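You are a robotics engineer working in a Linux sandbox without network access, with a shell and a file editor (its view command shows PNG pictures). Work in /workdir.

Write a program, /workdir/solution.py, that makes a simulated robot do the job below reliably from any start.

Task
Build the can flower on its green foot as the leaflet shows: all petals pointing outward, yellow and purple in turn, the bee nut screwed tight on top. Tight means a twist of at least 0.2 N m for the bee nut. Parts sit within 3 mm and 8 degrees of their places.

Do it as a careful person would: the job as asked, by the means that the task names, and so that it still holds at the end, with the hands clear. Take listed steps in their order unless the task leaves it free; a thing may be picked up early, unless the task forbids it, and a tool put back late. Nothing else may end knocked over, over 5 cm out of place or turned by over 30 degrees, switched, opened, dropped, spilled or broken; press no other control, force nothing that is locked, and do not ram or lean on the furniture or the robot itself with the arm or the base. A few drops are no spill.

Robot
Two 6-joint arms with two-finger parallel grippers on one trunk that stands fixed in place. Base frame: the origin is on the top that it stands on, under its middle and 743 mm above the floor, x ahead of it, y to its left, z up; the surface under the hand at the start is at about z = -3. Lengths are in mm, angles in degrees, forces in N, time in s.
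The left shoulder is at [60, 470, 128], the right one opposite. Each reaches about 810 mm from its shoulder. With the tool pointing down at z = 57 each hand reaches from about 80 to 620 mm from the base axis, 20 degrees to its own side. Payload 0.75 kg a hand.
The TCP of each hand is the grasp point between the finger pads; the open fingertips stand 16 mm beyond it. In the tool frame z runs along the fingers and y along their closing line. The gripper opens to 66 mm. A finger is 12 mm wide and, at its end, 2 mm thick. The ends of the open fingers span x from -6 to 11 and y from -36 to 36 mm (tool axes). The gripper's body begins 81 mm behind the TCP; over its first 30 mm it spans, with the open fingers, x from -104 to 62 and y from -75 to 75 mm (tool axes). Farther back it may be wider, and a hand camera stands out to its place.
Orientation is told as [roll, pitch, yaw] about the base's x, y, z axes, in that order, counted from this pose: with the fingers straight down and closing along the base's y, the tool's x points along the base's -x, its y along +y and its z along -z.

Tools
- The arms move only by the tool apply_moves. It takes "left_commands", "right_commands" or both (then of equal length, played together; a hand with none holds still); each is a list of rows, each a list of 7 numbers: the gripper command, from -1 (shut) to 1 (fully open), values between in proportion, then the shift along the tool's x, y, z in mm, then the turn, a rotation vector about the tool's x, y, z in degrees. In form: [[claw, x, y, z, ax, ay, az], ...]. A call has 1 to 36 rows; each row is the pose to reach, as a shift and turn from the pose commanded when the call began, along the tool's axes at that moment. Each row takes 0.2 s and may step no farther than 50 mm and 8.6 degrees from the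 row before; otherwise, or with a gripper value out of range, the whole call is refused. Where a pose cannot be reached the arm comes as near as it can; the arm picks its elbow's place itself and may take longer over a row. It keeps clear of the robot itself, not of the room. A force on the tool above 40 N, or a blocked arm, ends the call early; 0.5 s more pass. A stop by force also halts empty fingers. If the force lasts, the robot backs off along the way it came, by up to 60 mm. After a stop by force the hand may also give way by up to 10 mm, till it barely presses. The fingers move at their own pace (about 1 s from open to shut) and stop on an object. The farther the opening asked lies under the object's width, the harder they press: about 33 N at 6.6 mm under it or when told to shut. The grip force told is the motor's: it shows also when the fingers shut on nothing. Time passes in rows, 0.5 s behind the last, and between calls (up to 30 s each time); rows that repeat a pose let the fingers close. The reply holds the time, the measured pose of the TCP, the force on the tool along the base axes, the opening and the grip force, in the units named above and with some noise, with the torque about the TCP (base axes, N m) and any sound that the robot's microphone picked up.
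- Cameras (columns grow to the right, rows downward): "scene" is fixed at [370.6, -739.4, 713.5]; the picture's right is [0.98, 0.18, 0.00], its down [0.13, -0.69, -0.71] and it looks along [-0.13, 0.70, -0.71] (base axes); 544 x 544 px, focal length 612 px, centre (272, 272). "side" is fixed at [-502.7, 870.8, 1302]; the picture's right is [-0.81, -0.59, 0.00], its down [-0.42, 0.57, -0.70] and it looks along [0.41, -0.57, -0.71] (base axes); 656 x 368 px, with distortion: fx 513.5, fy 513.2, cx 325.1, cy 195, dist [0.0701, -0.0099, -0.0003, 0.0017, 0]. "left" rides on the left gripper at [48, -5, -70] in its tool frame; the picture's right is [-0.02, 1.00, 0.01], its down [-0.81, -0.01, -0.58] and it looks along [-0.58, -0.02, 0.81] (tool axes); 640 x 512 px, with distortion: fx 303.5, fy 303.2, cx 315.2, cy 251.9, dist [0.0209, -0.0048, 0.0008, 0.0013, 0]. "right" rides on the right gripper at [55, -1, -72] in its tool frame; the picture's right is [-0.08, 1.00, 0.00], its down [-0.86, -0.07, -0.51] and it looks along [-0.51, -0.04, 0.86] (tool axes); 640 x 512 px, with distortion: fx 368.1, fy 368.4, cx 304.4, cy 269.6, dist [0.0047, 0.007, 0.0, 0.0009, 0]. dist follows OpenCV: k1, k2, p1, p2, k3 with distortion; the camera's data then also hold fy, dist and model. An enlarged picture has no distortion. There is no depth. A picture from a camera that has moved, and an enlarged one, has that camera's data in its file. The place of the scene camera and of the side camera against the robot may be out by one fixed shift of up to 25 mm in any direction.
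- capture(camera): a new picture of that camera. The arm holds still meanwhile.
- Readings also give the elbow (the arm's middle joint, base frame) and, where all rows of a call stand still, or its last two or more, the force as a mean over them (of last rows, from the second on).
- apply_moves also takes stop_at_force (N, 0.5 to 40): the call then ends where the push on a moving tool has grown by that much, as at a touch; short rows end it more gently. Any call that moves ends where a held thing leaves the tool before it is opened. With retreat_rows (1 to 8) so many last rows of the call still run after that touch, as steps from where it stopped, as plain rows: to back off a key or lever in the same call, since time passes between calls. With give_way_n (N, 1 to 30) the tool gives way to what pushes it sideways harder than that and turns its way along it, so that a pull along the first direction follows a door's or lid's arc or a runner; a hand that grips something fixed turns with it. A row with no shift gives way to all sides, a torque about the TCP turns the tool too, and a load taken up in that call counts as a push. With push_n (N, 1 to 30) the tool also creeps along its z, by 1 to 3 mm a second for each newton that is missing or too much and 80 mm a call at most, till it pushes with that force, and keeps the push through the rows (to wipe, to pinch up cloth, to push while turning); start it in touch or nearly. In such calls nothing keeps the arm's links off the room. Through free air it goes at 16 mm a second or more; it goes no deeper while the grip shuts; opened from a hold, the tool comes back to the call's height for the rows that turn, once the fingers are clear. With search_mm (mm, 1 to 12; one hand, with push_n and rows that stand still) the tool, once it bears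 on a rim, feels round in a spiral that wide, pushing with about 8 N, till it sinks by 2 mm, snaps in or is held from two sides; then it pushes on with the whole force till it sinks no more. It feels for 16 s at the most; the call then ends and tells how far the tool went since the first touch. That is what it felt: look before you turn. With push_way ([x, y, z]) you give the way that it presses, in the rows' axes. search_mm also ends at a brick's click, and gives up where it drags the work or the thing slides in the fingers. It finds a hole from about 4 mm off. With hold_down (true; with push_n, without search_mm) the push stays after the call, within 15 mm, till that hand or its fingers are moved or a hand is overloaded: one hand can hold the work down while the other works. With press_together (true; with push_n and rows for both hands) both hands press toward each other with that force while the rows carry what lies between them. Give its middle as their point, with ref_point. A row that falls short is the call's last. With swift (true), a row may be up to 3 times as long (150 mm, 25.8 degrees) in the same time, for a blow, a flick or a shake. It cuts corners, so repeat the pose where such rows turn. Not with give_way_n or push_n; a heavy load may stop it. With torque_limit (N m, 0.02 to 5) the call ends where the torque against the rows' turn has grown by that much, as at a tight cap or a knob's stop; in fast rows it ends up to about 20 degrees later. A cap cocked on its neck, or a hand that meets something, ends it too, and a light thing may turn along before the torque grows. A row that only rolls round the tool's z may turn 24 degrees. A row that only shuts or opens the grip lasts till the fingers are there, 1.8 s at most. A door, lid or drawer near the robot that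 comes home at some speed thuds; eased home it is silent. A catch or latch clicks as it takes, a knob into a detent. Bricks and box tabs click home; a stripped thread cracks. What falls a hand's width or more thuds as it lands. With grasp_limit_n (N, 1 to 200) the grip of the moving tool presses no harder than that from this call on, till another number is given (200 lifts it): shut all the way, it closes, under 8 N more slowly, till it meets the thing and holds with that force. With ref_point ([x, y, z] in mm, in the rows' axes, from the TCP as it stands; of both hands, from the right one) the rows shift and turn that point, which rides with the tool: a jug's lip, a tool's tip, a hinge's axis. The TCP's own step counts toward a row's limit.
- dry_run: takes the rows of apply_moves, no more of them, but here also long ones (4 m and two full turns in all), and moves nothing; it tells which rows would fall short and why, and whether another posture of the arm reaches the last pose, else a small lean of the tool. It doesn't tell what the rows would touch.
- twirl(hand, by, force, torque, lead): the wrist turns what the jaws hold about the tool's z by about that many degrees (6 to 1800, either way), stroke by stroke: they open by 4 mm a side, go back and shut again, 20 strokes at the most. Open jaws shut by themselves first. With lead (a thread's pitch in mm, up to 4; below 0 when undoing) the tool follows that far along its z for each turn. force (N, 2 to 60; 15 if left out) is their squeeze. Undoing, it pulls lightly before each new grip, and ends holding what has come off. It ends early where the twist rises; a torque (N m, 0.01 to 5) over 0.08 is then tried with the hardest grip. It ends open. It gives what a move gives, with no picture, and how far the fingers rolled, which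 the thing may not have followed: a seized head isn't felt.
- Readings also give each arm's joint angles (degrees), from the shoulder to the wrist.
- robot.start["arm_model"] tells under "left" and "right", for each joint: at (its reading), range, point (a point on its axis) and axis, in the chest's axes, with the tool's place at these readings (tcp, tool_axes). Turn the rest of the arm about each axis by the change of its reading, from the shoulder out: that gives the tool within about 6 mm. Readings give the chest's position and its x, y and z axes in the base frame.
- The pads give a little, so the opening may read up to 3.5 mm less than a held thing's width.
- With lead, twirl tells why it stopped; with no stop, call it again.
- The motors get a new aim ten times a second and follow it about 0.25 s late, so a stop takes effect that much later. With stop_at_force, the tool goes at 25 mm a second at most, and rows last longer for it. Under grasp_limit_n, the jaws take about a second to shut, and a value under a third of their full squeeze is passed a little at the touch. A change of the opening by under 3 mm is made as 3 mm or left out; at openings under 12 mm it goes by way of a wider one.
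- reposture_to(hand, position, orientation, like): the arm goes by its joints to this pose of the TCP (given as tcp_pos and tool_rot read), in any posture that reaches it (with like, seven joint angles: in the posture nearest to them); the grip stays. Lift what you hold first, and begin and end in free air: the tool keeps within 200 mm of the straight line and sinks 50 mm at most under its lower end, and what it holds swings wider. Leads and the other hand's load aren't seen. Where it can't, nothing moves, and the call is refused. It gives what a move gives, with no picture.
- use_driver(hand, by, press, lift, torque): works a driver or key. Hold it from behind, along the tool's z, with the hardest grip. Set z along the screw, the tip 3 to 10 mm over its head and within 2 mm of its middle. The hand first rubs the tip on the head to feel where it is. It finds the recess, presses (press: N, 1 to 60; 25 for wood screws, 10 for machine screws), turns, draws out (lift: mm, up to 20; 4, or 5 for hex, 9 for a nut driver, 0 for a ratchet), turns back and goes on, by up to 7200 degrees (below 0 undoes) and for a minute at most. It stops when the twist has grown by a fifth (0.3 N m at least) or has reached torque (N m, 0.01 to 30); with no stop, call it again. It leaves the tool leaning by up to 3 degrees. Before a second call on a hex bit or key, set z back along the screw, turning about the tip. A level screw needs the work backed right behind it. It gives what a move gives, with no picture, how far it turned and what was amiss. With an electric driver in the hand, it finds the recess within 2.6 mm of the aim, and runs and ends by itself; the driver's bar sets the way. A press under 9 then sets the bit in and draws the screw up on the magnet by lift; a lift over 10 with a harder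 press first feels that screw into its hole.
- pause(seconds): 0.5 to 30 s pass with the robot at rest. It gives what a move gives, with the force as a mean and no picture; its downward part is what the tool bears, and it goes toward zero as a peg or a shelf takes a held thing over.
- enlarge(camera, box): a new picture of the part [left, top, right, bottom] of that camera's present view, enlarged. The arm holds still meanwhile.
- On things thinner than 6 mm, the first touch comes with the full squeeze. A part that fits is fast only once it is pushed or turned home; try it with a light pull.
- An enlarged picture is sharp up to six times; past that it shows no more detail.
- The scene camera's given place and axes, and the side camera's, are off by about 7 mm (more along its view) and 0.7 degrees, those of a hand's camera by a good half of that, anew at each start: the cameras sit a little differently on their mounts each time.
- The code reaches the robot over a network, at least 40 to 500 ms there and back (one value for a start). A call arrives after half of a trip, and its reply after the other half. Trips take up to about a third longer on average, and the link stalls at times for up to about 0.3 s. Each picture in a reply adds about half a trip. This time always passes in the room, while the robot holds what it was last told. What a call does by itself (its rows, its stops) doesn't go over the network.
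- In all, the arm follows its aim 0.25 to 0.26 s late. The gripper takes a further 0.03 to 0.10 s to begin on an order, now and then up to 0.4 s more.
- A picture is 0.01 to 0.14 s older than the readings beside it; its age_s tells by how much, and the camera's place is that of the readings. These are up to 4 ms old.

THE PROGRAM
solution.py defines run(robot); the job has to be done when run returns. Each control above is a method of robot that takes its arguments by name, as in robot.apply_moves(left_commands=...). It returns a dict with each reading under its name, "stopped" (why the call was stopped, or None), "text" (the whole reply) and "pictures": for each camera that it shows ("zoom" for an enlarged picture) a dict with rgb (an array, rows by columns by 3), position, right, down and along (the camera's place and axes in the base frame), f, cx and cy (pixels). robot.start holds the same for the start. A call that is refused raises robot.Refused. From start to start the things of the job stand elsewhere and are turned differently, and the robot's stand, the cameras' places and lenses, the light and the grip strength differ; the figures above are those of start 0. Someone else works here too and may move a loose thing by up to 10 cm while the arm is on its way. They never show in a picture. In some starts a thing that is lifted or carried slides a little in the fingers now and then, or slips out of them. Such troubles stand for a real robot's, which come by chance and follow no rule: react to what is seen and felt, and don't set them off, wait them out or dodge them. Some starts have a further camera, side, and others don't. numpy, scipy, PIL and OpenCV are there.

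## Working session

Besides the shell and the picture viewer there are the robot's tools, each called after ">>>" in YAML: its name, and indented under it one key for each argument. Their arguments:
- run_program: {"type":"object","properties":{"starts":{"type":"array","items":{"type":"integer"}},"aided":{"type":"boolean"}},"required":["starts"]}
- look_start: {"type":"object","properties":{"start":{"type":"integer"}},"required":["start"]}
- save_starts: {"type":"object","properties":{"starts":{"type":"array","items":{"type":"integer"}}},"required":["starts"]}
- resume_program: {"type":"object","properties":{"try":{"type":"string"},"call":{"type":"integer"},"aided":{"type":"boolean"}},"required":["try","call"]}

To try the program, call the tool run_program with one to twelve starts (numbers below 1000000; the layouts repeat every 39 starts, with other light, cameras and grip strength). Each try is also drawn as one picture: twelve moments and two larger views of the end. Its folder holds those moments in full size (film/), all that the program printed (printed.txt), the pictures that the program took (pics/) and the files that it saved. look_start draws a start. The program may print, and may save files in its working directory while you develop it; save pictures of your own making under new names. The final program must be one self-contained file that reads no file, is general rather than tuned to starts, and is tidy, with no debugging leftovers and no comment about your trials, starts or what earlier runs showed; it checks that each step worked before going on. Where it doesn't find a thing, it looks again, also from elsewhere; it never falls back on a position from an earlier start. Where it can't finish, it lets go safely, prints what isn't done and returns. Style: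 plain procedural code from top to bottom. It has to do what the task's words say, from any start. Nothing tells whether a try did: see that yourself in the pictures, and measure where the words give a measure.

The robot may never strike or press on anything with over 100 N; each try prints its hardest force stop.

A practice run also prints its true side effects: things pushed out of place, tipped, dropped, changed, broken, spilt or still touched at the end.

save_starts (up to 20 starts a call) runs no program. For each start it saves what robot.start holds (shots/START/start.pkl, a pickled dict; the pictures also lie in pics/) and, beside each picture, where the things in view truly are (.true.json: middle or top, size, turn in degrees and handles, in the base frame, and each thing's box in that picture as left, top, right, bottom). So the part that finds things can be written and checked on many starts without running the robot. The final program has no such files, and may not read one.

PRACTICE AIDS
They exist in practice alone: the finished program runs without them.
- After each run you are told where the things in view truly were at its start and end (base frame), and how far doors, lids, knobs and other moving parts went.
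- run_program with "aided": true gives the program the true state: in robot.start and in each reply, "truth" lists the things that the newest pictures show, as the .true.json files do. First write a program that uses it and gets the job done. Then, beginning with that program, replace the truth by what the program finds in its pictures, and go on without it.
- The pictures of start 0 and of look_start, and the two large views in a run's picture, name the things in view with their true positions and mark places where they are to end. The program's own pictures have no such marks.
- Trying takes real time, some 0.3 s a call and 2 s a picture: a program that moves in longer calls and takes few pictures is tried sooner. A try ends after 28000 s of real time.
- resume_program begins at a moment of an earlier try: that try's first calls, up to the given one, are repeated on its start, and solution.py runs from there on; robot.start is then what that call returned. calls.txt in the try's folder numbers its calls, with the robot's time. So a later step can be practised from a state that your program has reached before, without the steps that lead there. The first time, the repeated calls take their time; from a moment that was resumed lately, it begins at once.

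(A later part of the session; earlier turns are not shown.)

```bash
cd /workdir && cat src/30_*.py src/40_*.py
```

```text
# ---------------------------------------------------------------- free space

FINGERTIP = np.array([3.6, 0.0, 16.5])
PARKED = np.array([-8.0, -28.0, 104.0, 0.0, 95.0, 0.0])


def finger_section(back):
    """Half the width, the inner face's setback and the thickness of a finger, this far behind its tip."""
    return min(5.1 + 0.35 * back, 29), 0.07 * back, min(2 + 0.42 * back, 24)


def hand_balls(hand, gap):
    """Balls (x, y, z, radius) that fill the hand, in its tool frame."""
    balls = []
    for back, side in itertools.product((1.2, 4, 7.5, 12.5, 19.5, 28.5, 40, 56, 76), (-1, 1)):
        half, setback, thickness = finger_section(back)
        for x in np.linspace(-1, 1, 3) * (half - thickness / 2):
            balls.append([FINGERTIP[0] + x, side * (gap / 2 + setback + thickness / 2), FINGERTIP[2] - back,
                          thickness / 2 + 0.03 * back])
    balls += [[x, y, -93, 21] for x in (-16, 12) for y in np.linspace(-62, 62, 6)]
    balls += [[*ARMS[hand]["mount"][:3, 3] - [0, 0, 9], 19], [35, 0, -102, 22], [-90, 0, -117, 44], [-52, 0, -120, 30]]
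    return np.array(balls + [[-8, 0, z, 42] for z in (-128, -165, -200)])


def load_balls(kind, grasp):
    """Balls on a part that is held with this grasp, in the tool frame."""
    skin = SHAPES[kind]["skin"][:, :3]
    _, sparse = np.unique(np.round(skin / 9), axis=0, return_index=True)
    return np.c_[moved(inv(grasp), skin[sparse]), np.full(len(sparse), 5.0)]


def arm_balls(hand, poses, gap, extra=None):
    """The middles (pose, ball, 3) and the radii of the balls that fill the hand and the forearm."""
    balls = hand_balls(hand, gap) if extra is None else np.vstack([hand_balls(hand, gap), extra])
    middles = np.einsum("kij,nj->kni", poses[:, :3, :3], balls[:, :3]) + poses[:, None, :3, 3]
    joints = inverse(hand, poses) * ARMS[hand]["signs"]
    elbow = Rotation.from_euler("ZY", joints[:, :2], degrees=True).apply(UPPER_ARM) + ARMS[hand]["shoulder"]
    wrist = poses[:, :3, 3] - HAND_LENGTH * poses[:, :3, 2]
    forearm = wrist[:, None] + np.linspace(0.2, 1, 5)[:, None] * (elbow - wrist)[:, None]
    return np.hstack([middles, forearm]), np.r_[balls[:, 3], np.full(5, 42.0)]


def robot_cloud():
    """Points on the robot's post and on the bases of its arms."""
    rings = [circle(55 if z < 95 else 28, z, 32) for z in range(5, 600, 12)]
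    for hand in HANDS:
        under = ARMS[hand]["shoulder"] * [1, 1, 0]
        rings += [circle(80 if z < 90 else 62, z, 44) + under for z in range(5, 175, 12)]
    return np.vstack(rings)


def part_cloud(part):
    return moved(part["pose"], SHAPES[part["kind"]]["skin"][:, :3])


def parts_that_are(*states, kind=None):
    return [part for part in WORLD["parts"] if part["state"] in states and kind in (None, part["kind"])]


def obstacles(left_out=None, added=()):
    """A search tree of points on all that stands on the table, with a part left out or more points added."""
    clouds = [part_cloud(part) for part in parts_that_are("loose", "built") if part is not left_out]
    return cKDTree(np.vstack([WORLD["fixed"], *clouds, *added]), balanced_tree=False)


def ball_room(middles, radii, tree, far):
    """How far each ball is from the table and the obstacles, counted no farther than far."""
    room = np.minimum(middles[..., 2] - WORLD["table"] - radii, far)
    for group in (radii < 8, (radii >= 8) & (radii < 25), radii >= 25):
        distances = tree.query(middles[:, group], distance_upper_bound=radii[group].max() + far)[0]
        room[:, group] = np.minimum(room[:, group], distances - radii[group])
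    return room


def clearances(hand, poses, tree):
    """For each tool pose, the least distance from the arm and its load to the table and the obstacles."""
    load = ARMS[hand]["load"]
    extra = load_balls(load["kind"], load["grasp"]) if load else None
    return ball_room(*arm_balls(hand, np.asarray(poses), coming_gap(hand), extra), tree, 24.0).min(1)


def ease(hand, poses, gap, tree):
    """For each tool pose, the room that the arm has, as a share of what it needs for close work."""
    middles, radii = arm_balls(hand, np.asarray(poses), gap)
    return (ball_room(middles, radii, tree, 12.0) / np.minimum(1.2 + 0.35 * radii, 6)).min(1)


def route_room(hand, stops, tree):
    """How much more room a route has than it needs; it needs less near its ends."""
    path = [stops[0]]
    for a, b in zip(stops, stops[1:]):
        path += list(np.linspace(a, b, 2 + int(np.abs((b - a) * [1, 1, 1, 0.5, 0.5, 0.3]).max() / 1.8))[1:])
    poses = np.array([pose_at(hand, joints) for joints in path])
    room = clearances(hand, poses, tree)
    needs = [min(room[end], 8) - 3 + 0.15 * norm(poses[:, :3, 3] - poses[end, :3, 3], axis=1) for end in (0, -1)]
    return (room - np.minimum(np.minimum(*needs), 18)).min()


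def raised(joints, rise, fold=0):
    return np.clip(joints + [0, -rise - fold, fold, 0, 0, 0], LOWEST, HIGHEST) if rise or fold else joints


def travel(hand, goal, rest=2):
    """Swings the arm to these joint readings, over or round what is in the way."""
    if goal is not PARKED and np.abs(read_joints(other(hand)) - PARKED)[:3].max() > 8:
        travel(other(hand), PARKED, rest=0)
    start, tree = read_joints(hand), obstacles()
    routes = [[start, goal]] + [[start, raised((start + goal) / 2, rise), goal] for rise in (4, 9, 15)]
    rises = sorted(itertools.product((0, 6, 13, 22), (0, 6, 13, 22), (0, 25)), key=sum)[1:]
    routes += [[start, raised(start, up, fold), raised(goal, down, fold), goal] for up, down, fold in rises]
    routes += [[start, raised(start, up), raised(start, 24, 25), raised(goal, 24, 25), raised(goal, down), goal]
               for up, down in itertools.product((8, 20), repeat=2)]
    route = next((route for route in routes if route_room(hand, route, tree) >= 0), None)
    if route is None:
        route = max(routes, key=lambda route: route_room(hand, route, tree))
        if route_room(hand, route, tree) < -8:
            raise Setback("there is no free way")
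    path = [joints for a, b in zip(route, route[1:]) if a is not b for joints in swing_path(hand, a, b)]
    _, way = follow(hand, path, rest, swift=True)
    if rest > 1:
        learn_friction(hand, goal, way)


# ---------------------------------------------------------------- pictures

HUES = {"purple": (255, 315, 0.2), "teal": (148, 192, 0.25), "green": (85, 148, 0.25), "yellow": (46, 75, 0.3),
        "brass": (33, 52, 0.45), "wood": (26, 46, 0.25), "orange": (8, 31, 0.55)}


def take_picture(hand, box=None):
    taken = call("enlarge", camera=hand, box=box or [0, 0, *ARMS[hand]["lens"]["size"].tolist()])["pictures"]["zoom"]
    return dict(lens_of(taken), hand=hand, joints=read_joints(hand), gap=finger_gap(hand),
                rgb=cv2.GaussianBlur(np.asarray(taken["rgb"], np.float32), (0, 0), 0.8))


def zoom_on(hand, points, margin):
    """An enlarged picture that shows these points with a margin round them."""
    lens, local = ARMS[hand]["lens"], moved(inv(tool_pose(hand) @ ARMS[hand]["mount"]), points)
    size, spots = lens["size"], pixels(lens, local)
    pad = margin * lens["focal"] / max(local[:, 2].mean(), 50)
    low, high = np.clip(spots.min(0) - pad, 0, size), np.clip(spots.max(0) + pad, 0, size)
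    half = size / 2 * np.clip(((high - low) / size).max(), 1 / 6, 1)
    middle = np.clip((low + high) / 2, half, size - half)
    return take_picture(hand, np.round(np.r_[middle - half, middle + half]).astype(int).tolist())


def camera_of(picture):
    return pose_at(picture["hand"], picture["joints"]) @ ARMS[picture["hand"]]["mount"]


def pixels(picture, local):
    return local[..., :2] / np.maximum(local[..., 2:], 5.0) * picture["focal"] + picture["centre"]


def inside(picture, spots, border=3):
    return ((spots >= border) & (spots < picture["size"] - 1 - border)).all(-1)


def on_level(picture, spots, height):
    """Where the rays of these pixels pass a height over the table."""
    camera = camera_of(picture)
    slopes = (np.atleast_2d(spots) - picture["centre"]) / picture["focal"]
    rays = np.c_[slopes, np.ones(len(slopes))] @ camera[:3, :3].T
    return camera[:3, 3] + rays * (WORLD["table"] + height - camera[2, 3]) / np.minimum(rays[:, 2:], -0.05)


def values_at(image, spots):
    columns, rows = np.clip(np.round(spots), 0, np.array(image.shape[1::-1]) - 1).astype(int).T
    return image[rows, columns]


def grown(mask, reach):
    brush = cv2.getStructuringElement(cv2.MORPH_ELLIPSE, (2 * int(reach) + 1,) * 2)
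    return cv2.dilate(mask.astype(np.uint8), brush) > 0


def patches(mask, least):
    """The connected patches of a mask that have at least so many pixels, the largest first."""
    _, labels, stats, _ = cv2.connectedComponentsWithStats(mask.astype(np.uint8), connectivity=4)
    return [labels == i for i in 1 + np.argsort(-stats[1:, 4]) if stats[i, 4] >= least]


def outline_of(mask):
    return cv2.convexHull(cv2.findNonZero(mask.astype(np.uint8)))[:, 0].astype(float)


def finger_solids(gap):
    """The corners of convex solids that cover the fingers, in the tool frame."""
    solids = []
    for side, backs in itertools.product((-1, 1), ((-0.4, 45), (45, 56, 68, 88))):
        corners = []
        for back in backs:
            half, setback, thickness = finger_section(back)
            half += 0.5 if back < 50 else 5
            corners += [[FINGERTIP[0] + x, side * (gap / 2 + setback + y), FINGERTIP[2] - back]
                        for x in (-half, half) for y in (-0.4, thickness + 0.5)]
        solids.append(np.array(corners))
    return solids


def covered(picture, solids):
    """The pixels that these convex solids cover."""
    mask, back = np.zeros(picture["rgb"].shape[:2], np.uint8), inv(camera_of(picture))
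    for corners in solids:
        cv2.fillConvexPoly(mask, cv2.convexHull(np.round(pixels(picture, moved(back, corners))).astype(np.int32)), 1)
    return mask > 0


def finger_mask(picture):
    tool = pose_at(picture["hand"], picture["joints"])
    return covered(picture, [moved(tool, corners) for corners in finger_solids(picture["gap"])])


def parts_mask(picture, parts):
    return covered(picture, [moved(part["pose"], corners) for part in parts for corners in SHAPES[part["kind"]]["corners"]])


def steepness(picture):
    """The change of colour from pixel to pixel, as a share of the brightness."""
    smooth = np.log(cv2.GaussianBlur(picture["rgb"], (0, 0), 0.8) + 25)
    return np.hypot(cv2.Sobel(smooth, -1, 1, 0), cv2.Sobel(smooth, -1, 0, 1)).max(2) / 8


def learn_cast(picture):
    """Takes a camera's colour cast from the grey table."""
    rgb = picture["rgb"]
    plain = rgb[(steepness(picture) < 0.015) & (rgb.min(2) > 70) & (rgb.max(2) < 245) & (rgb.min(2) > 0.65 * rgb.max(2))]
    if len(plain) > 1000:
        ARMS[picture["hand"]]["casts"].append(np.median(plain / plain.mean(1, keepdims=True), axis=0))


def tones(picture):
    """Hue, saturation and brightness, with the colour cast taken out."""
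    if "tones" not in picture:
        cast = np.median(ARMS[picture["hand"]]["casts"] or [np.ones(3)], axis=0)
        picture["tones"] = cv2.split(cv2.cvtColor(np.float32(picture["rgb"] / cast / 255), cv2.COLOR_RGB2HSV))
    return picture["tones"]


def colour_mask(picture, colour):
    hue, saturation, brightness = tones(picture)
    if colour == "white":
        return (saturation < 0.25) & (brightness > 0.25)
    low, high, least = HUES[colour]
    return (hue >= low) & (hue < high) & (saturation > least) & (saturation * brightness > 0.06)


def table_mask(picture):
    """The pixels of a wide picture that show bare table: large, smooth, grey patches."""
    _, saturation, brightness = tones(picture)
    plain = (saturation < 0.16) & (brightness > 0.17) & ~grown(steepness(picture) > 0.025, 1)
    plain &= ~grown(finger_mask(picture), 6)
    return np.any([np.zeros_like(plain)] + patches(plain, (0.27 * picture["focal"]) ** 2), axis=0)


def spots_in(picture):
    """The outlines, on the table, of what may be parts in a wide picture."""
    table, fingers = table_mask(picture), grown(finger_mask(picture), 8)
    warm = colour_mask(picture, "wood") | colour_mask(picture, "orange") | colour_mask(picture, "brass")
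    masks = [colour_mask(picture, colour) for colour in ("purple", "teal", "green", "yellow")]
    masks = [~grown(~grown(mask, 2), 2) for mask in masks + [warm]]
    if WORLD["surveyed"]:
        known = grown(parts_mask(picture, parts_that_are("loose", "built")), 4)
        table, masks = table | grown(known, 4), [mask & ~known for mask in masks]
    pale = grown(~grown(table | fingers | (tones(picture)[1] > 0.3), 6), 6)
    spots = []
    for mask in [~table, pale] + masks:
        for patch in patches(mask, 25):
            away, outline = cv2.distanceTransform(np.uint8(~patch), cv2.DIST_L2, 3), outline_of(patch)
            bare = max(table[(away > 4) & (away < reach)].sum() / (away < reach)[away > 4].sum() for reach in (10, 28))
            if bare > 0.22 and not fingers[patch].any() and inside(picture, outline).all():
                points = on_level(picture, outline, 8)
                if 3.5 < spread(points) < 80:
                    spots.append(points)
    return sorted(spots, key=spread, reverse=True)


def spread(points):
    return norm(points - points.mean(0), axis=1).max()
```

```bash
cd /workdir && cat src/50_*.py src/55_*.py
```

```text
# ---------------------------------------------------------------- finding a part's pose in a picture

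GOOD_FIT = 0.55


def facing_edges(shape, eye):
    """Which edge samples show from this place in the part's frame, unless something is in front."""
    edges = shape["edges"]
    first, second = (np.einsum("ij,ij->i", eye - edges[:, :3], edges[:, i:i + 3]) > 0 for i in (6, 9))
    return np.flatnonzero(np.where(edges[:, 12] < 0, first & second, (first != second) | (first & (edges[:, 12] > 0))))


def behind(points, eye, planes, margin=0.0):
    """Which points a convex solid hides from the eye."""
    slope = (eye - points) @ planes[:, :3].T
    crossing = (margin - points @ planes[:, :3].T - planes[:, 3]) / np.where(slope == 0, 1e-9, slope)
    return np.where(slope < 0, crossing, 0).max(1, initial=0) < np.where(slope >= 0, crossing, 1).min(1, initial=1)


def hand_screens(hand, gap, part=None):
    """What the hand and its load put in the camera's way, as (pose, planes) in the tool frame."""
    screens, load = [(np.eye(4), planes_of(corners)) for corners in finger_solids(gap)], ARMS[hand]["load"]
    if load and load is not part:
        screens += [(inv(load["grasp"]), planes) for planes in SHAPES[load["kind"]]["planes"]]
    return screens


def part_screens(place, part=None):
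    return [(near["pose"], planes) for near in parts_that_are("loose", "built")
            if near is not part and norm((middle_of(near) - place)[:2]) < 100
            for planes in SHAPES[near["kind"]]["planes"]]


def screens_in(picture, place, part=None):
    tool = pose_at(picture["hand"], picture["joints"])
    return [(tool @ pose, planes) for pose, planes in hand_screens(picture["hand"], picture["gap"], part)] + \
        part_screens(place, part)


def unscreened(points, eye, screens, margin=0.3):
    free = np.ones(len(points), bool)
    for pose, planes in screens:
        back = inv(pose)
        free[free] = ~behind(moved(back, points[free]), moved(back, eye), planes, margin)
    return free


def middle_of(part):
    return moved(part["pose"], SHAPES[part["kind"]]["middle"])


def seen_edges(picture, kind, pose, screens):
    """The edge samples that the picture shows, and their share of those that face the camera."""
    shape, camera = SHAPES[kind], camera_of(picture)
    eye = moved(inv(pose), camera[:3, 3])
    chosen = facing_edges(shape, eye)
    for piece, planes in enumerate(shape["planes"]):
        chosen = chosen[(shape["edges piece"][chosen] == piece) | ~behind(shape["edges"][chosen, :3], eye, planes, -0.05)]
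    points = moved(pose, shape["edges"][chosen, :3])
    shown = inside(picture, pixels(picture, moved(inv(camera), points))) & unscreened(points, camera[:3, 3], screens)
    return shape["edges"][chosen[shown]], shown.sum() / max(len(shown), 1)


def drawn_edges(picture, local, edges):
    """The pixels of edge samples, and the edges' normals in the picture."""
    spots = pixels(picture, moved(local, edges[:, :3]))
    ways = unit(pixels(picture, moved(local, edges[:, :3] + 0.1 * edges[:, 3:6])) - spots)
    return spots, ways[:, ::-1] * [-1, 1]


def contrasts(picture, spots, normals, reach):
    """The strength of an edge of the right direction at each offset along the normals."""
    step = max(0.5, reach / 20)
    offsets = np.arange(-int(reach / step) - 2, int(reach / step) + 3) * step
    grid = spots[:, None] + normals[:, None] * offsets[:, None]
    left, middle, right = (cv2.remap(picture["rgb"], np.float32(grid + side * normals[:, None, ::-1] * [-1.5, 1.5]),
                                     None, cv2.INTER_LINEAR, borderMode=cv2.BORDER_REPLICATE) for side in (-1, 0, 1))
    mean = (left + middle + right) / 3
    across = norm(mean[:, 2:] - mean[:, :-2], axis=2) / min(2 * step, 3)
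    return offsets[1:-1], np.maximum(across - norm(left - right, axis=2)[:, 1:-1] / 3, 0)


def nearest_edges(picture, spots, normals, reach):
    """How far along each normal the picture's edge lies, and whether there is one."""
    offsets, strength = contrasts(picture, spots, normals, reach)
    before, at, after = strength[:, :-2], strength[:, 1:-1], strength[:, 2:]
    peaks = at * (at >= before) * (at > after) * (at > 1.5)
    best = np.arange(len(spots)), (np.sqrt(peaks) * np.exp(-1.2 * (offsets[1:-1] / reach) ** 2)).argmax(1)
    fine = 0.5 * (before - after)[best] / np.minimum((before - 2 * at + after)[best], -1e-6)
    return offsets[1:-1][best[1]] + np.clip(fine, -1, 1) * (offsets[1] - offsets[0]), peaks[best] > 0


def edge_slopes(picture, local, edges, normals):
    """How many pixels each edge moves for a shift or a turn in the part's own frame."""
    points = moved(local, edges[:, :3])
    pull = np.c_[normals, -(normals * points[:, :2]).sum(1) / points[:, 2]] * picture["focal"] / points[:, 2:]
    pull = pull @ local[:3, :3]
    return np.c_[pull, np.radians(np.cross(edges[:, :3], pull))]


def slide_onto_edges(picture, local, edges, reach, depth):
    """Shifts a pose in the camera's frame to where most of its edges meet edges of the picture."""
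    spots, normals = drawn_edges(picture, local, edges)
    ray = moved(local, edges[:, :3]).mean(0)
    per_mm = picture["focal"] / ray[2]
    steps = np.linspace(-reach, reach, 2 * int(min(reach * per_mm / 1.5, 12)) + 3)
    shifts = np.array(list(itertools.product(steps, steps, np.linspace(-depth, depth, 5))))
    shifts = shifts * [1, 1, 0] + shifts[:, 2:] * unit(ray)
    travels = shifts @ local[:3, :3] @ edge_slopes(picture, local, edges, normals)[:, :3].T
    offsets, strength = contrasts(picture, spots, normals, np.abs(travels).max())
    strength = cv2.GaussianBlur(strength / (strength + 8), (3, 1), 0.6)
    cells = np.round((travels - offsets[0]) / (offsets[1] - offsets[0])).astype(int)
    return shift(*shifts[strength[np.arange(len(edges)), cells].sum(1).argmax()]) @ local


def fit_pose(picture, kind, pose, screens=(), reach=2.0, slack=(8.0, 8.0)):
    """Fits a part's edges to the picture. Slack tells how many mm and degrees the given pose may be off."""
    camera = camera_of(picture)
    prior = local = inv(camera) @ pose
    stiffness = np.diag(np.repeat(slack, 6 // len(slack)) ** -2.0)
    per_mm = picture["focal"] / max(moved(local, SHAPES[kind]["middle"])[2], 40)
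    widest = max(3.0, per_mm * min(reach, SHAPES[kind]["radius"] / 20))
    for turn_number, window in enumerate([*np.geomspace(widest, 2.5, 7), 2.5, 2.5]):
        if turn_number % 4 == 0:
            edges, shown = seen_edges(picture, kind, camera @ local, screens)
            if len(edges) < 20:
                return dict(kind=kind, pose=pose, score=0.0, shown=0.0)
        if turn_number == 0:
            local = slide_onto_edges(picture, local, edges[::1 + len(edges) // 160], reach, slack[0] / 2)
        spots, normals = drawn_edges(picture, local, edges)
        gaps, found = nearest_edges(picture, spots, normals, window)
        slopes, step = edge_slopes(picture, local, edges, normals), np.zeros(6)
        for width in window / np.array([1, 2, 3.5]):
            weights = found / (1 + ((gaps - slopes @ step) / width) ** 2) ** 2 * 1200 / len(edges) / window ** 2
            knowledge = slopes.T @ (slopes * weights[:, None])
            step = np.linalg.solve(knowledge + stiffness, slopes.T @ (weights * gaps) + stiffness @ six_of(inv(local) @ prior))
        local = local @ nudge(step)
    score = np.mean(found & (np.abs(gaps - slopes @ step) < max(0.8, 0.1 * per_mm)))
    return dict(kind=kind, pose=camera @ local, local=local, score=score, shown=shown, hand=picture["hand"],
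                joints=picture["joints"], scale=WORLD["scale"], doubt=inv(knowledge + stiffness))


def paint_share(picture, sighting, colour):
    """The share of a part's painted surface that shows this colour, glare left out."""
    shape, local = SHAPES[sighting["kind"]], sighting["local"]
    skin, eye = shape["skin"][shape["painted"]], inv(local)[:3, 3]
    skin = skin[np.einsum("ij,ij->i", unit(eye - skin[:, :3]), skin[:, 3:]) > 0.3]
    spots = pixels(picture, moved(local, skin[:, :3]))
    spots = spots[inside(picture, spots) & ~values_at(finger_mask(picture), spots)]
    right = values_at(colour_mask(picture, colour), spots)
    glare = ~right & (values_at(picture["rgb"], spots).max(1, initial=0) > 205) & (values_at(tones(picture)[1], spots) < 0.3)
    return right.sum() / (3 + np.sum(~glare))


def turned_rests(kind, rests):
    """The given poses, each turned about the vertical in fine steps."""
    period, step = SHAPES[kind]["period"], min(20.0, 300 / SHAPES[kind]["radius"])
    return [turn("z", angle) @ rest for rest in rests
            for angle in np.arange(0, max(period, 1) if abs(rest[2, 2]) > 0.9999 else 360, step)]


def likely_poses(picture, kind, patch, place, rests, count):
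    """The best of the given ways to lie near a place, by coarse edges and by a patch of the part's colour."""
    shape, camera = SHAPES[kind], camera_of(picture)
    back = inv(camera)
    cell = max(0.5, shape["radius"] / 42)
    shrink = min(1.0, moved(back, place)[2] / picture["focal"] / cell)
    small = dict(focal=picture["focal"] * shrink, centre=(picture["centre"] + 0.5) * shrink - 0.5)
    corner = pixels(small, moved(back, place)) - 64
    small["centre"] = small["centre"] - corner
    rgb, paint = (cv2.warpAffine(cv2.resize(image, None, fx=shrink, fy=shrink, interpolation=cv2.INTER_AREA),
                                 np.c_[np.eye(2), -corner], (128, 128), borderMode=cv2.BORDER_REPLICATE)
                  for image in (picture["rgb"], np.float32(patch)))
    slope = (cv2.Sobel(rgb, -1, 1, 0) + 1j * cv2.Sobel(rgb, -1, 0, 1)) / 8
    grain = (slope ** 2).sum(2) / ((np.abs(slope) ** 2).sum(2) + 60)
    waves = np.fft.fftfreq(128) ** 2
    grain, paint = np.fft.fft2(grain) * np.exp(-16 * (waves + waves[:, None])), np.fft.fft2(paint)
    skin, ranked = shape["skin"][shape["painted"]], []
    for rest in rests:
        local = back @ shift(*(place - moved(rest, shape["middle"]))[:2], WORLD["table"]) @ rest
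        eye = inv(local)[:3, 3]
        spots, normals = drawn_edges(small, local, shape["edges"][facing_edges(shape, eye)])
        facing = np.maximum(np.einsum("ij,ij->i", unit(eye - skin[:, :3]), skin[:, 3:]), 0)
        match = 0
        for seen, where, weights in ((grain, spots, (normals @ [1, 1j]) ** 2 / len(spots)),
                                     (paint, pixels(small, moved(local, skin[:, :3])), 0.3 * facing / facing.sum())):
            pattern = np.zeros((128, 128), np.complex64)
            np.add.at(pattern, tuple(np.round(where[:, ::-1]).astype(int).T % 128), weights)
            match = match + seen * np.fft.fft2(pattern).conj()
        match = np.fft.ifft2(match).real
        way = wrap(np.array(np.unravel_index(match.argmax(), match.shape))[::-1], 128)
        middle = moved(camera @ local, shape["middle"])
        target = on_level(picture, pixels(picture, moved(back, middle)) + way / shrink, middle[2] - WORLD["table"])[0]
        ranked.append((match.max(), shift(*target - middle) @ camera @ local))
    chosen = []
    for _, pose in sorted(ranked, key=lambda entry: -entry[0]):
        if len(chosen) < count and all(np.trace(pose[:3, :3].T @ taken[:3, :3]) < 2.94 for taken in chosen):
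            chosen.append(pose)
    return chosen


def best_fit(picture, kind, colour, poses, part=None, **options):
    """The best fit from these poses, if it is good and the part has its colour."""
    screens, best = screens_in(picture, poses[0][:3, 3], part), None
    for pose in poses:
        sighting = fit_pose(picture, kind, pose, screens, **options)
        if 0.33 < sighting["score"]:
            again = fit_pose(picture, kind, sighting["pose"], screens, **dict(options, reach=1.2))
            sighting = again if again["score"] > sighting["score"] - 0.03 else sighting
        if sighting["score"] > (best["score"] if best else GOOD_FIT) and paint_share(picture, sighting, colour) > 0.35:
            best = dict(sighting, colour=colour)
            if best["score"] > 0.85:
                break
    return best


def ways_to_lie(kind, thorough):
    """The poses in which a part is looked for: the common ones, or the rare ones and any slant."""
    rests = SHAPES[kind]["rests"]
    if not thorough:
        return turned_rests(kind, rests.values() if "petal" in kind else [rests["upright"]])
    slants = [turn("y", pitch) @ turn("x", roll) for pitch in (-40, -12, 15) for roll in range(15, 360, 30)]
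    if "petal" not in kind:
        slants = [*list(rests.values())[1:], turn("x", 20)]
    return turned_rests(kind, [shift(z=-moved(pose, SHAPES[kind]["hull"])[:, 2].min()) @ pose for pose in slants])


# ---------------------------------------------------------------- a map of what else stands on the table

CELL = 5.0
GRID = np.stack(np.meshgrid(np.arange(-30, 760, CELL), np.arange(-640, 820, CELL), indexing="ij"), -1)
LEVELS = (0, 7, 13, 20, 28, 38, 50, 65)
RACK_HEIGHT, CLUTTER_HEIGHT, BOARD_HEIGHT, BOARD_SLOPE = 13, 80.0, 285.0, 1.9


def rack_mask(picture):
    """The pixels of the low wooden racks."""
    mask = np.zeros(picture["rgb"].shape[:2], np.uint8)
    for patch in patches(colour_mask(picture, "wood"), 400):
        outline = outline_of(patch)
        width, length = sorted(cv2.minAreaRect(np.float32(on_level(picture, outline, RACK_HEIGHT)[:, :2]))[1])
        if width < 45 and length > 2.2 * width + 10:
            cv2.fillConvexPoly(mask, outline.astype(np.int32), 1)
    return grown(mask, 6)


def on_grid(picture, mask, level):
    """Which cells of the map, at this height, a mask of the picture covers."""
    points = np.dstack([GRID, np.full(GRID.shape[:2], WORLD["table"] + level)])
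    spots = pixels(picture, moved(inv(camera_of(picture)), points))
    cells = inside(picture, spots)
    cells[cells] = values_at(mask, spots[cells])
    return cells


def map_table(pictures):
    """Maps how high things may stand: no higher than where a wide picture looks through to the table."""
    heights = np.full(GRID.shape[:2], CLUTTER_HEIGHT)
    views, hidden = np.zeros((2, *heights.shape))
    for picture in pictures:
        bare, racks = grown(table_mask(picture), 2), rack_mask(picture)
        parts, fingers = grown(parts_mask(picture, WORLD["parts"]), 9), grown(finger_mask(picture), 8)
        views += on_grid(picture, ~parts & ~fingers, 0)
        hidden += on_grid(picture, ~parts & ~fingers & ~bare, 0)
        for level in LEVELS:
            clear = on_grid(picture, (bare | parts | racks & (level >= RACK_HEIGHT)) & ~fingers, level)
            heights[clear & (heights > level)] = level
    solid = grown(~grown(hidden <= 0.7 * views, 1), 1)
    heights[solid] = np.maximum(heights[solid], RACK_HEIGHT)
    off_plate = np.min([norm(GRID, axis=2) - 50] + [np.abs(GRID - ARMS[hand]["shoulder"][:2]).max(2) - 105
                                                    for hand in HANDS], axis=0)
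    heights[(off_plate < 0) | (off_plate < 28) & (heights > RACK_HEIGHT)] = RACK_HEIGHT
    boards = grown(~grown(~grown(hidden > 0.45 * views, 2), 9), 7) & (GRID[..., 0] > 430)
    for board in patches(boards, 1):
        if GRID[board][:, 0].max() > 660:
            front = cv2.erode(np.where(board, GRID[..., 0], 1e3).min(0, keepdims=True), np.ones((1, 11)))
            heights[board] = np.minimum(BOARD_SLOPE * (GRID[..., 0] - front) + 20, BOARD_HEIGHT)[board]
    WORLD.update(heights=heights, fixed=np.vstack([robot_cloud(), height_cloud(heights)]))


def height_cloud(heights):
    """Points on the tops and the walls of what is mapped."""
    rims = cv2.erode(heights, np.ones((3, 3)))
    clouds = [np.c_[GRID[heights > 0], heights[heights > 0]]]
    for level in np.arange(5, BOARD_HEIGHT, 7):
        walls = (rims < level) & (level < heights)
        clouds.append(np.c_[GRID[walls], np.full(walls.sum(), level)])
    return np.vstack(clouds) + UP * WORLD["table"]
```

```bash
cd /workdir && cat src/60_*.py src/65_*.py
```

```text
# ---------------------------------------------------------------- looking over the table, and calibrating

SURVEY = np.array([[75, -40, 130, -5, 35, -160], [65, 10, 65, -30, 80, -150], [60, -15, 95, -25, 110, -85],
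                   [45, 30, 35, 25, 105, 130], [30, -10, 105, 10, 40, 120], [-25, -40, 120, 35, 115, 45],
                   [20, -5, 90, -40, 95, -65], [15, -40, 120, -30, 65, -155]], float)
PATCH_AREAS = {"foot": (2500, 11000), "bead": (130, 650), "leaves": (200, 2300), "large disc": (2200, 7500),
               "small disc": (1600, 5500), "large petal": (35, 2600), "small petal": (35, 1800),
               "dome": (250, 1000), "bee": (50, 1000)}


def same_part(a, b, reach):
    if (a["kind"], a["colour"]) != (b["kind"], b["colour"]) or norm(middle_of(a) - middle_of(b)) > reach:
        return False
    return norm(six_of(inv(a["pose"]) @ twisted_like(b["kind"], b["pose"], a["pose"]))[3:]) < 22


def twisted_like(kind, pose, model):
    """Of the poses that look the same as this one, the one that is turned most like the model."""
    relative, period = pose[:3, :3].T @ model[:3, :3], SHAPES[kind]["period"]
    twist = np.degrees(np.arctan2(relative[1, 0] - relative[0, 1], relative[0, 0] + relative[1, 1]))
    return pose @ turn("z", twist - wrap(twist, period) if period else twist)


def leeway(hand):
    """How far off, in mm, this hand's camera may still place a thing."""
    views = {sighting["joints"].round().tobytes() for sighting in WORLD["sightings"] if sighting["hand"] == hand}
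    return (50, 40, 22, 12)[min(len(views), 3)]


def refind(picture, part):
    """Looks for a known part at or near its place."""
    kind, colour, rest = part["kind"], part["colour"], shift(z=-WORLD["table"]) @ part["pose"]
    twists = (0,) if not SHAPES[kind]["period"] else (0, -5, 5)
    poses = likely_poses(picture, kind, colour_mask(picture, colour), middle_of(part),
                         [turn("z", twist) @ rest for twist in twists], 1)
    sighting = best_fit(picture, kind, colour, poses + [part["pose"]], part)
    return sighting if sighting and same_part(part, sighting, max(15, leeway(picture["hand"]))) else None


def recognise(picture, kind, colour, patch, thorough, part=None):
    place = on_level(picture, outline_of(patch), 10).mean(0)
    poses = likely_poses(picture, kind, patch, place, ways_to_lie(kind, thorough), 8 if thorough else 4)
    doubt = leeway(picture["hand"])
    sighting = best_fit(picture, kind, colour, poses, part, slack=(doubt * 0.7, 10.0))
    return sighting if sighting and sighting["shown"] > 0.55 and abs(lowest_point(sighting) - 5) < doubt else None


def lowest_point(part):
    return moved(part["pose"], SHAPES[part["kind"]]["hull"])[:, 2].min() - WORLD["table"]


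def parts_in(picture, outline, thorough=False):
    """Sightings of the parts within an outline on the table."""
    region, place = covered(picture, [outline]), outline.mean(0)
    per_mm = picture["focal"] / moved(inv(camera_of(picture)), place)[2]
    known = parts_that_are("loose", "built")
    found = [refind(picture, part) for part in known
             if part["state"] == "loose" and norm((middle_of(part) - place)[:2]) < spread(outline) + 10]
    found = [sighting for sighting in found if sighting]
    for kind, colour in wanted() if WORLD["surveyed"] else KIT:
        free = ~grown(parts_mask(picture, found + known * WORLD["surveyed"]), 5)
        if kind == "spacer":
            places = patches(region & free, 250 * per_mm ** 2)[:1] if not found else []
        else:
            least, most = np.array(PATCH_AREAS[kind]) * per_mm ** 2
            places = [patch for patch in patches(~grown(~grown(colour_mask(picture, colour), 3), 3) & free, least)
                      if patch.sum() < most and region[patch].mean() > 0.4][:2]
        for patch in places:
            sighting = recognise(picture, kind, colour, patch, False)
            sighting = sighting or thorough and recognise(picture, kind, colour, patch, True)
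            if sighting and all(norm(middle_of(sighting) - middle_of(earlier)) > 8 for earlier in found):
                found.append(sighting)
    return found


def wanted():
    """The kinds and colours of which parts are still missing."""
    have = [(part["kind"], part["colour"]) for part in WORLD["parts"] if part["state"] != "lost"]
    return [sort for sort, count in KIT.items() if have.count(sort) < count]


def sighted_pose(sighting, scale=None):
    local = sighting["local"]
    return camera_of(sighting) @ frame(local[:3, :3], local[:3, 3] * (scale or WORLD["scale"]) / sighting["scale"])


def group_sightings():
    """Makes a part of each group of sightings that agree."""
    WORLD["parts"] = []
    for sighting in sorted(WORLD["sightings"], key=lambda sighting: -sighting["score"]):
        sighting["pose"] = sighted_pose(sighting)
        near = [part for part in WORLD["parts"] if same_part(
            part, sighting, 8 + max(leeway(sighting["hand"]), leeway(part["sightings"][0]["hand"])))]
        if near:
            min(near, key=lambda part: norm(middle_of(part) - middle_of(sighting)))["sightings"].append(sighting)
        else:
            WORLD["parts"].append(new_part(sighting))


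def new_part(sighting):
    return dict(kind=sighting["kind"], colour=sighting["colour"], pose=sighting["pose"], state="loose",
                sightings=[sighting], failed=[])


def resting_errors(kind, pose, table):
    """How far a part that stands upright is from standing level on the table, in units of what is usual."""
    rest = SHAPES[kind]["rests"]["on its tab" if kind == "small petal" else "upright"]
    if angle_between(pose[2, :3], rest[2, :3]) > 12:
        return np.zeros(3)
    usual = [1.0, 1.5, 0.5] if "petal" in kind else [0.1, 0.1, 0.2]
    return np.r_[np.degrees(pose[2, :2] - rest[2, :2]), pose[2, 3] - rest[2, 3] - table] / usual


def sighting_weights(sighting):
    local, radius = sighting["local"], SHAPES[sighting["kind"]]["radius"]
    ray = local[:3, 3] @ local[:3, :3] * (0.001 + 0.06 / radius)
    floor = np.diag([0.2, 0.2, 0.2, 0.2, 0.2, 0.15 if SHAPES[sighting["kind"]]["period"] else 1000]) ** 2
    floor[:3, :3] += np.outer(ray, ray)
    return np.linalg.cholesky(inv(sighting["doubt"] + floor)).T


def fingertip_shape():
    """The edges round the tips of the open fingers, in the tool frame."""
    edges = []
    for side in (-1, 1):
        rim = FINGERTIP + [0, side * FULL_GAP / 2, 0] + np.array(
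            [[-7.5, 0.56 * side, -8], [-5.1, 0, 0], [5.1, 0, 0], [8.05, 0.56 * side, -8]])
        edges += [edge_samples(np.linspace(a, b, 12)[2:-2], unit(b - a), UP, -UP, True) for a, b in zip(rim, rim[1:])]
    return dict(edges=np.vstack(edges), planes=[], middle=FINGERTIP, radius=35.0)


def sight_fingers(picture):
    """Finds how a camera sits on its hand from where it sees the open fingertips."""
    arm = ARMS[picture["hand"]]
    for depth in (-8, 0, 8):
        sighting = dict(pose=camera_of(picture) @ shift(z=depth) @ inv(arm["told_mount"]))
        for reach in (9, 1):
            sighting = fit_pose(picture, "fingertips", sighting["pose"], reach=reach, slack=(6.0, 0.01))
        if sighting["score"] > max(arm["finger_score"], 0.7):
            arm.update(finger_score=sighting["score"], sighted_mount=inv(sighting["local"]))


def apply_calibration(values):
    for hand, (offsets, slip) in zip(HANDS, values[:24].reshape(2, 2, 6)):
        ARMS[hand].update(offsets=offsets, mount=nudge(slip) @ ARMS[hand]["sighted_mount"])
    WORLD["table"] = values[24]


def calibration_errors(values, changes):
    """For each part, how far its sightings are from its pose, and its pose from resting on the table."""
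    apply_calibration(values)
    errors = []
    for part, change in zip(WORLD["parts"], changes):
        pose = part["pose"] @ nudge(change)
        rows = [np.r_[resting_errors(part["kind"], pose, values[24]), 0, 0, 0]]
        for sighting in part["sightings"]:
            seen = sighted_pose(sighting, values[25] / 100)
            rows.append(sighting["weights"] @ six_of(inv(seen) @ twisted_like(part["kind"], pose, seen)))
        errors += rows
    return np.array(errors)


def calibrate(rounds=2):
    """Solves for the joints' offsets, the cameras' mounts, the table's height, the parts' size and their poses."""
    usual = np.r_[np.zeros(24), -4, 96.5]
    slips = [0.15 if ARMS[hand]["finger_score"] else 4.0 for hand in HANDS]
    spreads = np.r_[np.ravel([[2, 1, 1, 4, 2, 4, slip, slip, slip, 0.4, 0.4, 0.4] for slip in slips]), 6, 3]
    values = WORLD.get("calibration", usual)
    group_sightings()
    parts = WORLD["parts"]
    owners = np.repeat(range(len(parts)), [1 + len(part["sightings"]) for part in parts])
    still = np.zeros((len(parts), 6))
    for tolerance in np.geomspace(40, 3, rounds) if parts else ():
        errors = calibration_errors(values, still)
        slopes = np.zeros((len(errors), 6, 26 + still.size))
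        for i, step in enumerate(np.eye(26) / 100):
            slopes[:, :, i] = (calibration_errors(values + step, still) - errors) * 100
        for i, step in enumerate(np.eye(6) / 100):
            slopes[range(len(errors)), :, 26 + 6 * owners + i] = (calibration_errors(values, still + step) - errors) * 100
        stiffness = np.r_[spreads, np.full(still.size, 100)] ** -2.0
        step = np.zeros(len(stiffness))
        for width in np.geomspace(5 * tolerance, 3, 4):
            weights = 1 / np.hypot(1, norm(errors + slopes @ step, axis=1) / width)
            rows, rest = (slopes * weights[:, None, None]).reshape(-1, len(step)), (errors * weights[:, None]).ravel()
            step = np.linalg.solve(rows.T @ rows + np.diag(stiffness),
                                   stiffness * np.r_[usual - values, still.ravel()] - rows.T @ rest)
        values = values + step[:26]
        for part, change in zip(parts, step[26:].reshape(-1, 6)):
            part["pose"] = part["pose"] @ nudge(change)
    WORLD["calibration"] = values
    apply_calibration(values)
    build_shapes(values[25] / 100)


def known_at(outline):
    """The known part that fills this outline, if there is one."""
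    for part in parts_that_are("loose", "built"):
        if cKDTree(part_cloud(part)[:, :2]).query(outline[:, :2])[0].max() < (6 if WORLD["surveyed"] else 22):
            return part
    return None


def look_round(hand, thorough=False):
    """Takes a wide picture and a close one of each thing in it that is new or helps to calibrate."""
    wide = take_picture(hand)
    learn_cast(wide)
    outlines = []
    for outline in spots_in(wide):
        if all(norm(outline.mean(0) - earlier.mean(0)) > 0.75 * spread(earlier) for earlier in outlines):
            outlines.append(outline)
    eye = camera_of(wide)[:3, 3]
    outlines = [(outline, known_at(outline)) for outline in outlines if norm(outline.mean(0) - eye) < 560]
    new = [outline for outline, part in outlines if not part
           and (thorough or sum(norm(outline.mean(0) - place) < 15 for place in WORLD["blanks"]) < 2)]
    known = sorted(((outline, part) for outline, part in outlines if part and not WORLD["surveyed"]),
                   key=lambda pair: 12 * len(pair[1]["sightings"]) - min(SHAPES[pair[1]["kind"]]["radius"], 45))
    sightings = []
    for outline in new + [outline for outline, _ in known[:5]]:
        found = parts_in(zoom_on(hand, outline, 14 if spread(outline) > 14 else 45), outline, thorough)
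        sightings += [sighting for sighting in found if not any(same_part(sighting, seen, 8) for seen in sightings)]
        if not found:
            WORLD["blanks"].append(outline.mean(0))
    return wide, sightings


def survey():
    """Looks over the table with both hands, finds the parts and calibrates the arms on them."""
    views = []
    for hand, joints in itertools.product(HANDS, SURVEY):
        travel(hand, joints)
        wide, sightings = look_round(hand)
        views.append(wide)
        sight_fingers(wide)
        WORLD["sightings"] += [dict(sighting, weights=sighting_weights(sighting)) for sighting in sightings]
        if sightings:
            calibrate()
    calibrate(rounds=3)
    ranked = sorted(WORLD["parts"], key=lambda part: -sum(sighting["score"] ** 2 for sighting in part["sightings"]))
    ranked = [part for part in ranked if -6 < lowest_point(part) < 25]
    WORLD["parts"] = [part for sort, count in KIT.items()
                      for part in [part for part in ranked if sort == (part["kind"], part["colour"])][:count]]
    WORLD["surveyed"] = True
    map_table(views)


def begin(robot):
    set_up_arms(robot)
    WORLD.update(table=-4.0, parts=[], sightings=[], blanks=[], fixed=robot_cloud(), surveyed=False)
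    build_shapes(0.965)
    SHAPES["fingertips"] = fingertip_shape()
    for hand in HANDS:
        start = read_joints(hand)
        drawn_in = np.r_[start[0], PARKED[1:]]
        follow(hand, swing_path(hand, start, drawn_in) + swing_path(hand, drawn_in, PARKED), swift=True)


# ---------------------------------------------------------------- looking at known parts, and for missing ones

LOOKING_GAP = 44.0


def best_views(hand, poses, costs, points, part=None):
    """Joint readings for those of the tool poses that are free, the cheapest that shows the points well first."""
    poses, mount, lens = np.array(poses), ARMS[hand]["mount"], ARMS[hand]["lens"]
    joints = joints_for(hand, poses)
    free = np.flatnonzero(joint_room(joints) > 2)
    if len(free):
        free = free[clearances(hand, poses[free], obstacles()) > 9]
    own, others = hand_screens(hand, coming_gap(hand)), part_screens(points.mean(0), part)
    ranked = []
    for i in sorted(free, key=lambda i: costs[i]):
        if len(ranked) > 5 and costs[i] > sorted(ranked)[5][0]:
            break
        camera = poses[i] @ mount
        shown = points[inside(lens, pixels(lens, moved(inv(camera), points)), 14)]
        shown = shown[unscreened(moved(inv(poses[i]), shown), mount[:3, 3], own, 2.0)]
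        ranked.append((costs[i] + 1 - unscreened(shown, camera[:3, 3], others).sum() / len(points), i))
    return [joints[i] for _, i in sorted(ranked)]


def close_views(hand, near, part, points=None):
    """Views of a part from close by, with the tool turned nearly as it is in a given pose."""
    if points is None:
        skin = SHAPES[part["kind"]]["skin"]
        points = moved(part["pose"], skin[::1 + len(skin) // 50, :3])
    steps = np.array(list(itertools.product((-75, -50, -25, 0, 25), (-70, -35, 0, 35, 70), (25, 45, 75, 110), (0, 18))))
    poses = [near @ turn("y", -tilt) @ shift(x, y, -back) for x, y, back, tilt in steps]
    views = best_views(hand, poses, norm(steps * [1.2, 1.2, 1, 3], axis=1) / 250, points, part)
    if not views:
        raise Setback(f"the {part['kind']} cannot be seen from there")
    return views[:1] + views[3:4]


def overviews(hand, place):
    """Two views of the table round a place, from different sides."""
    place = np.r_[place[:2], WORLD["table"]]
    points = place + np.vstack([circle(radius, 0, 12) for radius in (25, 70, 115)])
    away = bearing(place - ARMS[hand]["shoulder"])
    steps = np.array(list(itertools.product((12, 30, 48), range(0, 360, 45), (240, 310))))
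    views = []
    for side in (-50, 50):
        poses = [shift(*place) @ turn("z", away + side) @ turn("y", 180 - tilt) @ turn("z", roll) @ shift(z=-distance)
                 @ turn("x", -10) @ inv(ARMS[hand]["mount"]) for tilt, roll, distance in steps]
        views += best_views(hand, poses, steps[:, 0] / 150, points)[:1]
    return views


def take_in(sighting):
    """Books a sighting: of a known part, or of one that is missing."""
    for part in parts_that_are("loose"):
        if same_part(part, sighting, 12):
            part["pose"] = levelled(part["kind"], sighting["pose"])
            return
    if (sighting["kind"], sighting["colour"]) in wanted():
        lost = [part for part in parts_that_are("lost", kind=sighting["kind"]) if part["colour"] == sighting["colour"]]
        if not lost:
            WORLD["parts"].append(new_part(sighting))
        (lost or WORLD["parts"])[-1].update(state="loose", pose=levelled(sighting["kind"], sighting["pose"]))


def levelled(kind, pose):
    """A round part that is seen nearly upright stands upright."""
    return aligned(pose, UP) if "petal" not in kind and pose[2, 2] > 0.995 else pose


def search(kind):
    """Looks for the missing parts of a kind: where they were last seen, then all over the table."""
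    looks = []
    for part in parts_that_are("lost", kind=kind):
        place = middle_of(part)
        hands = sorted(HANDS, key=lambda hand: norm(tool_pose(hand)[:3, 3] - place))
        looks += [(hand, joints) for hand in hands for joints in overviews(hand, place)]
    for change in ([0, -4, 0, 0, 0, 0], [12, -4, 0, 0, 0, 40], [-12, -4, 0, 0, 0, -40]):
        looks += [(hand, np.clip(joints + change, LOWEST, HIGHEST)) for hand, joints in itertools.product(HANDS, SURVEY)]
    for number, (hand, joints) in enumerate(looks):
        if all(sort[0] != kind for sort in wanted()):
            break
        if clearances(hand, [pose_at(hand, joints)], obstacles())[0] > 9:
            travel(hand, joints)
            if ARMS[hand]["gap"] < FULL_GAP:
                set_gap(hand, FULL_GAP)
            for sighting in look_round(hand, thorough=number > 0)[1]:
                take_in(sighting)
    return all(sort[0] != kind for sort in wanted())


def look_at(hand, part, margin=9.0):
    """Measures a part anew from where the hand is. A loose one may have shifted a little or fallen over."""
    kind, colour = part["kind"], part["colour"]
    picture = zoom_on(hand, moved(part["pose"], SHAPES[kind]["hull"]), margin)
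    sighting = best_fit(picture, kind, colour, [part["pose"]], part, reach=3.0, slack=(3.0, 3.0))
    if not sighting or sighting["score"] < 0.72:
        rivals = [sighting, refind(picture, part)]
        if part["state"] == "loose":
            free = ~parts_mask(picture, [near for near in parts_that_are("loose", "built") if near is not part])
            paint = patches(colour_mask(picture, colour) & free & grown(parts_mask(picture, [part]), 40), 200)
            rivals += [recognise(picture, kind, colour, patch, False, part) for patch in paint[:1]]
        sighting = max(filter(None, rivals), key=lambda rival: rival["score"], default=None)
    if not sighting or sighting["shown"] < 0.2:
        return False
    part["pose"] = twisted_like(kind, sighting["pose"], part["pose"])
    if part["state"] == "loose" or kind not in PETAL_OF:
        part["pose"] = levelled(kind, part["pose"])
    return True


def go_and_look(hand, near, part, points=None):
    for joints in close_views(hand, near, part, points):
        travel(hand, joints)
        if look_at(hand, part):
            return True
    return False


def look_in_hand(hand):
    """Measures how the part lies between the fingers."""
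    part, tool = ARMS[hand]["load"], tool_pose(hand)
    kind, pose = part["kind"], tool @ inv(part["grasp"])
    picture = zoom_on(hand, moved(pose, SHAPES[kind]["hull"]), 6.0)
    sighting = best_fit(picture, kind, part["colour"], [pose], part, reach=2.5, slack=(2.0, 4.0))
    if not sighting or sighting["score"] < 0.75:
        tip = tool @ shift(*FINGERTIP)
        poses = [tip @ turn(axis, angle) @ inv(tip) @ pose
                 for axis, angles in (("y", (0, -7, 7, -14, 14, -22, 22, -32, 32)), ("x", (-8, 8)), ("z", (-8, 8)))
                 for angle in angles]
        rivals = [sighting, best_fit(picture, kind, part["colour"], poses, part, reach=5.0, slack=(4.0, 8.0))]
        sighting = max(filter(None, rivals), key=lambda rival: rival["score"], default=None)
    if sighting:
        part["grasp"] = inv(twisted_like(kind, sighting["pose"], pose)) @ pose_at(hand, picture["joints"])
    return bool(sighting)
```

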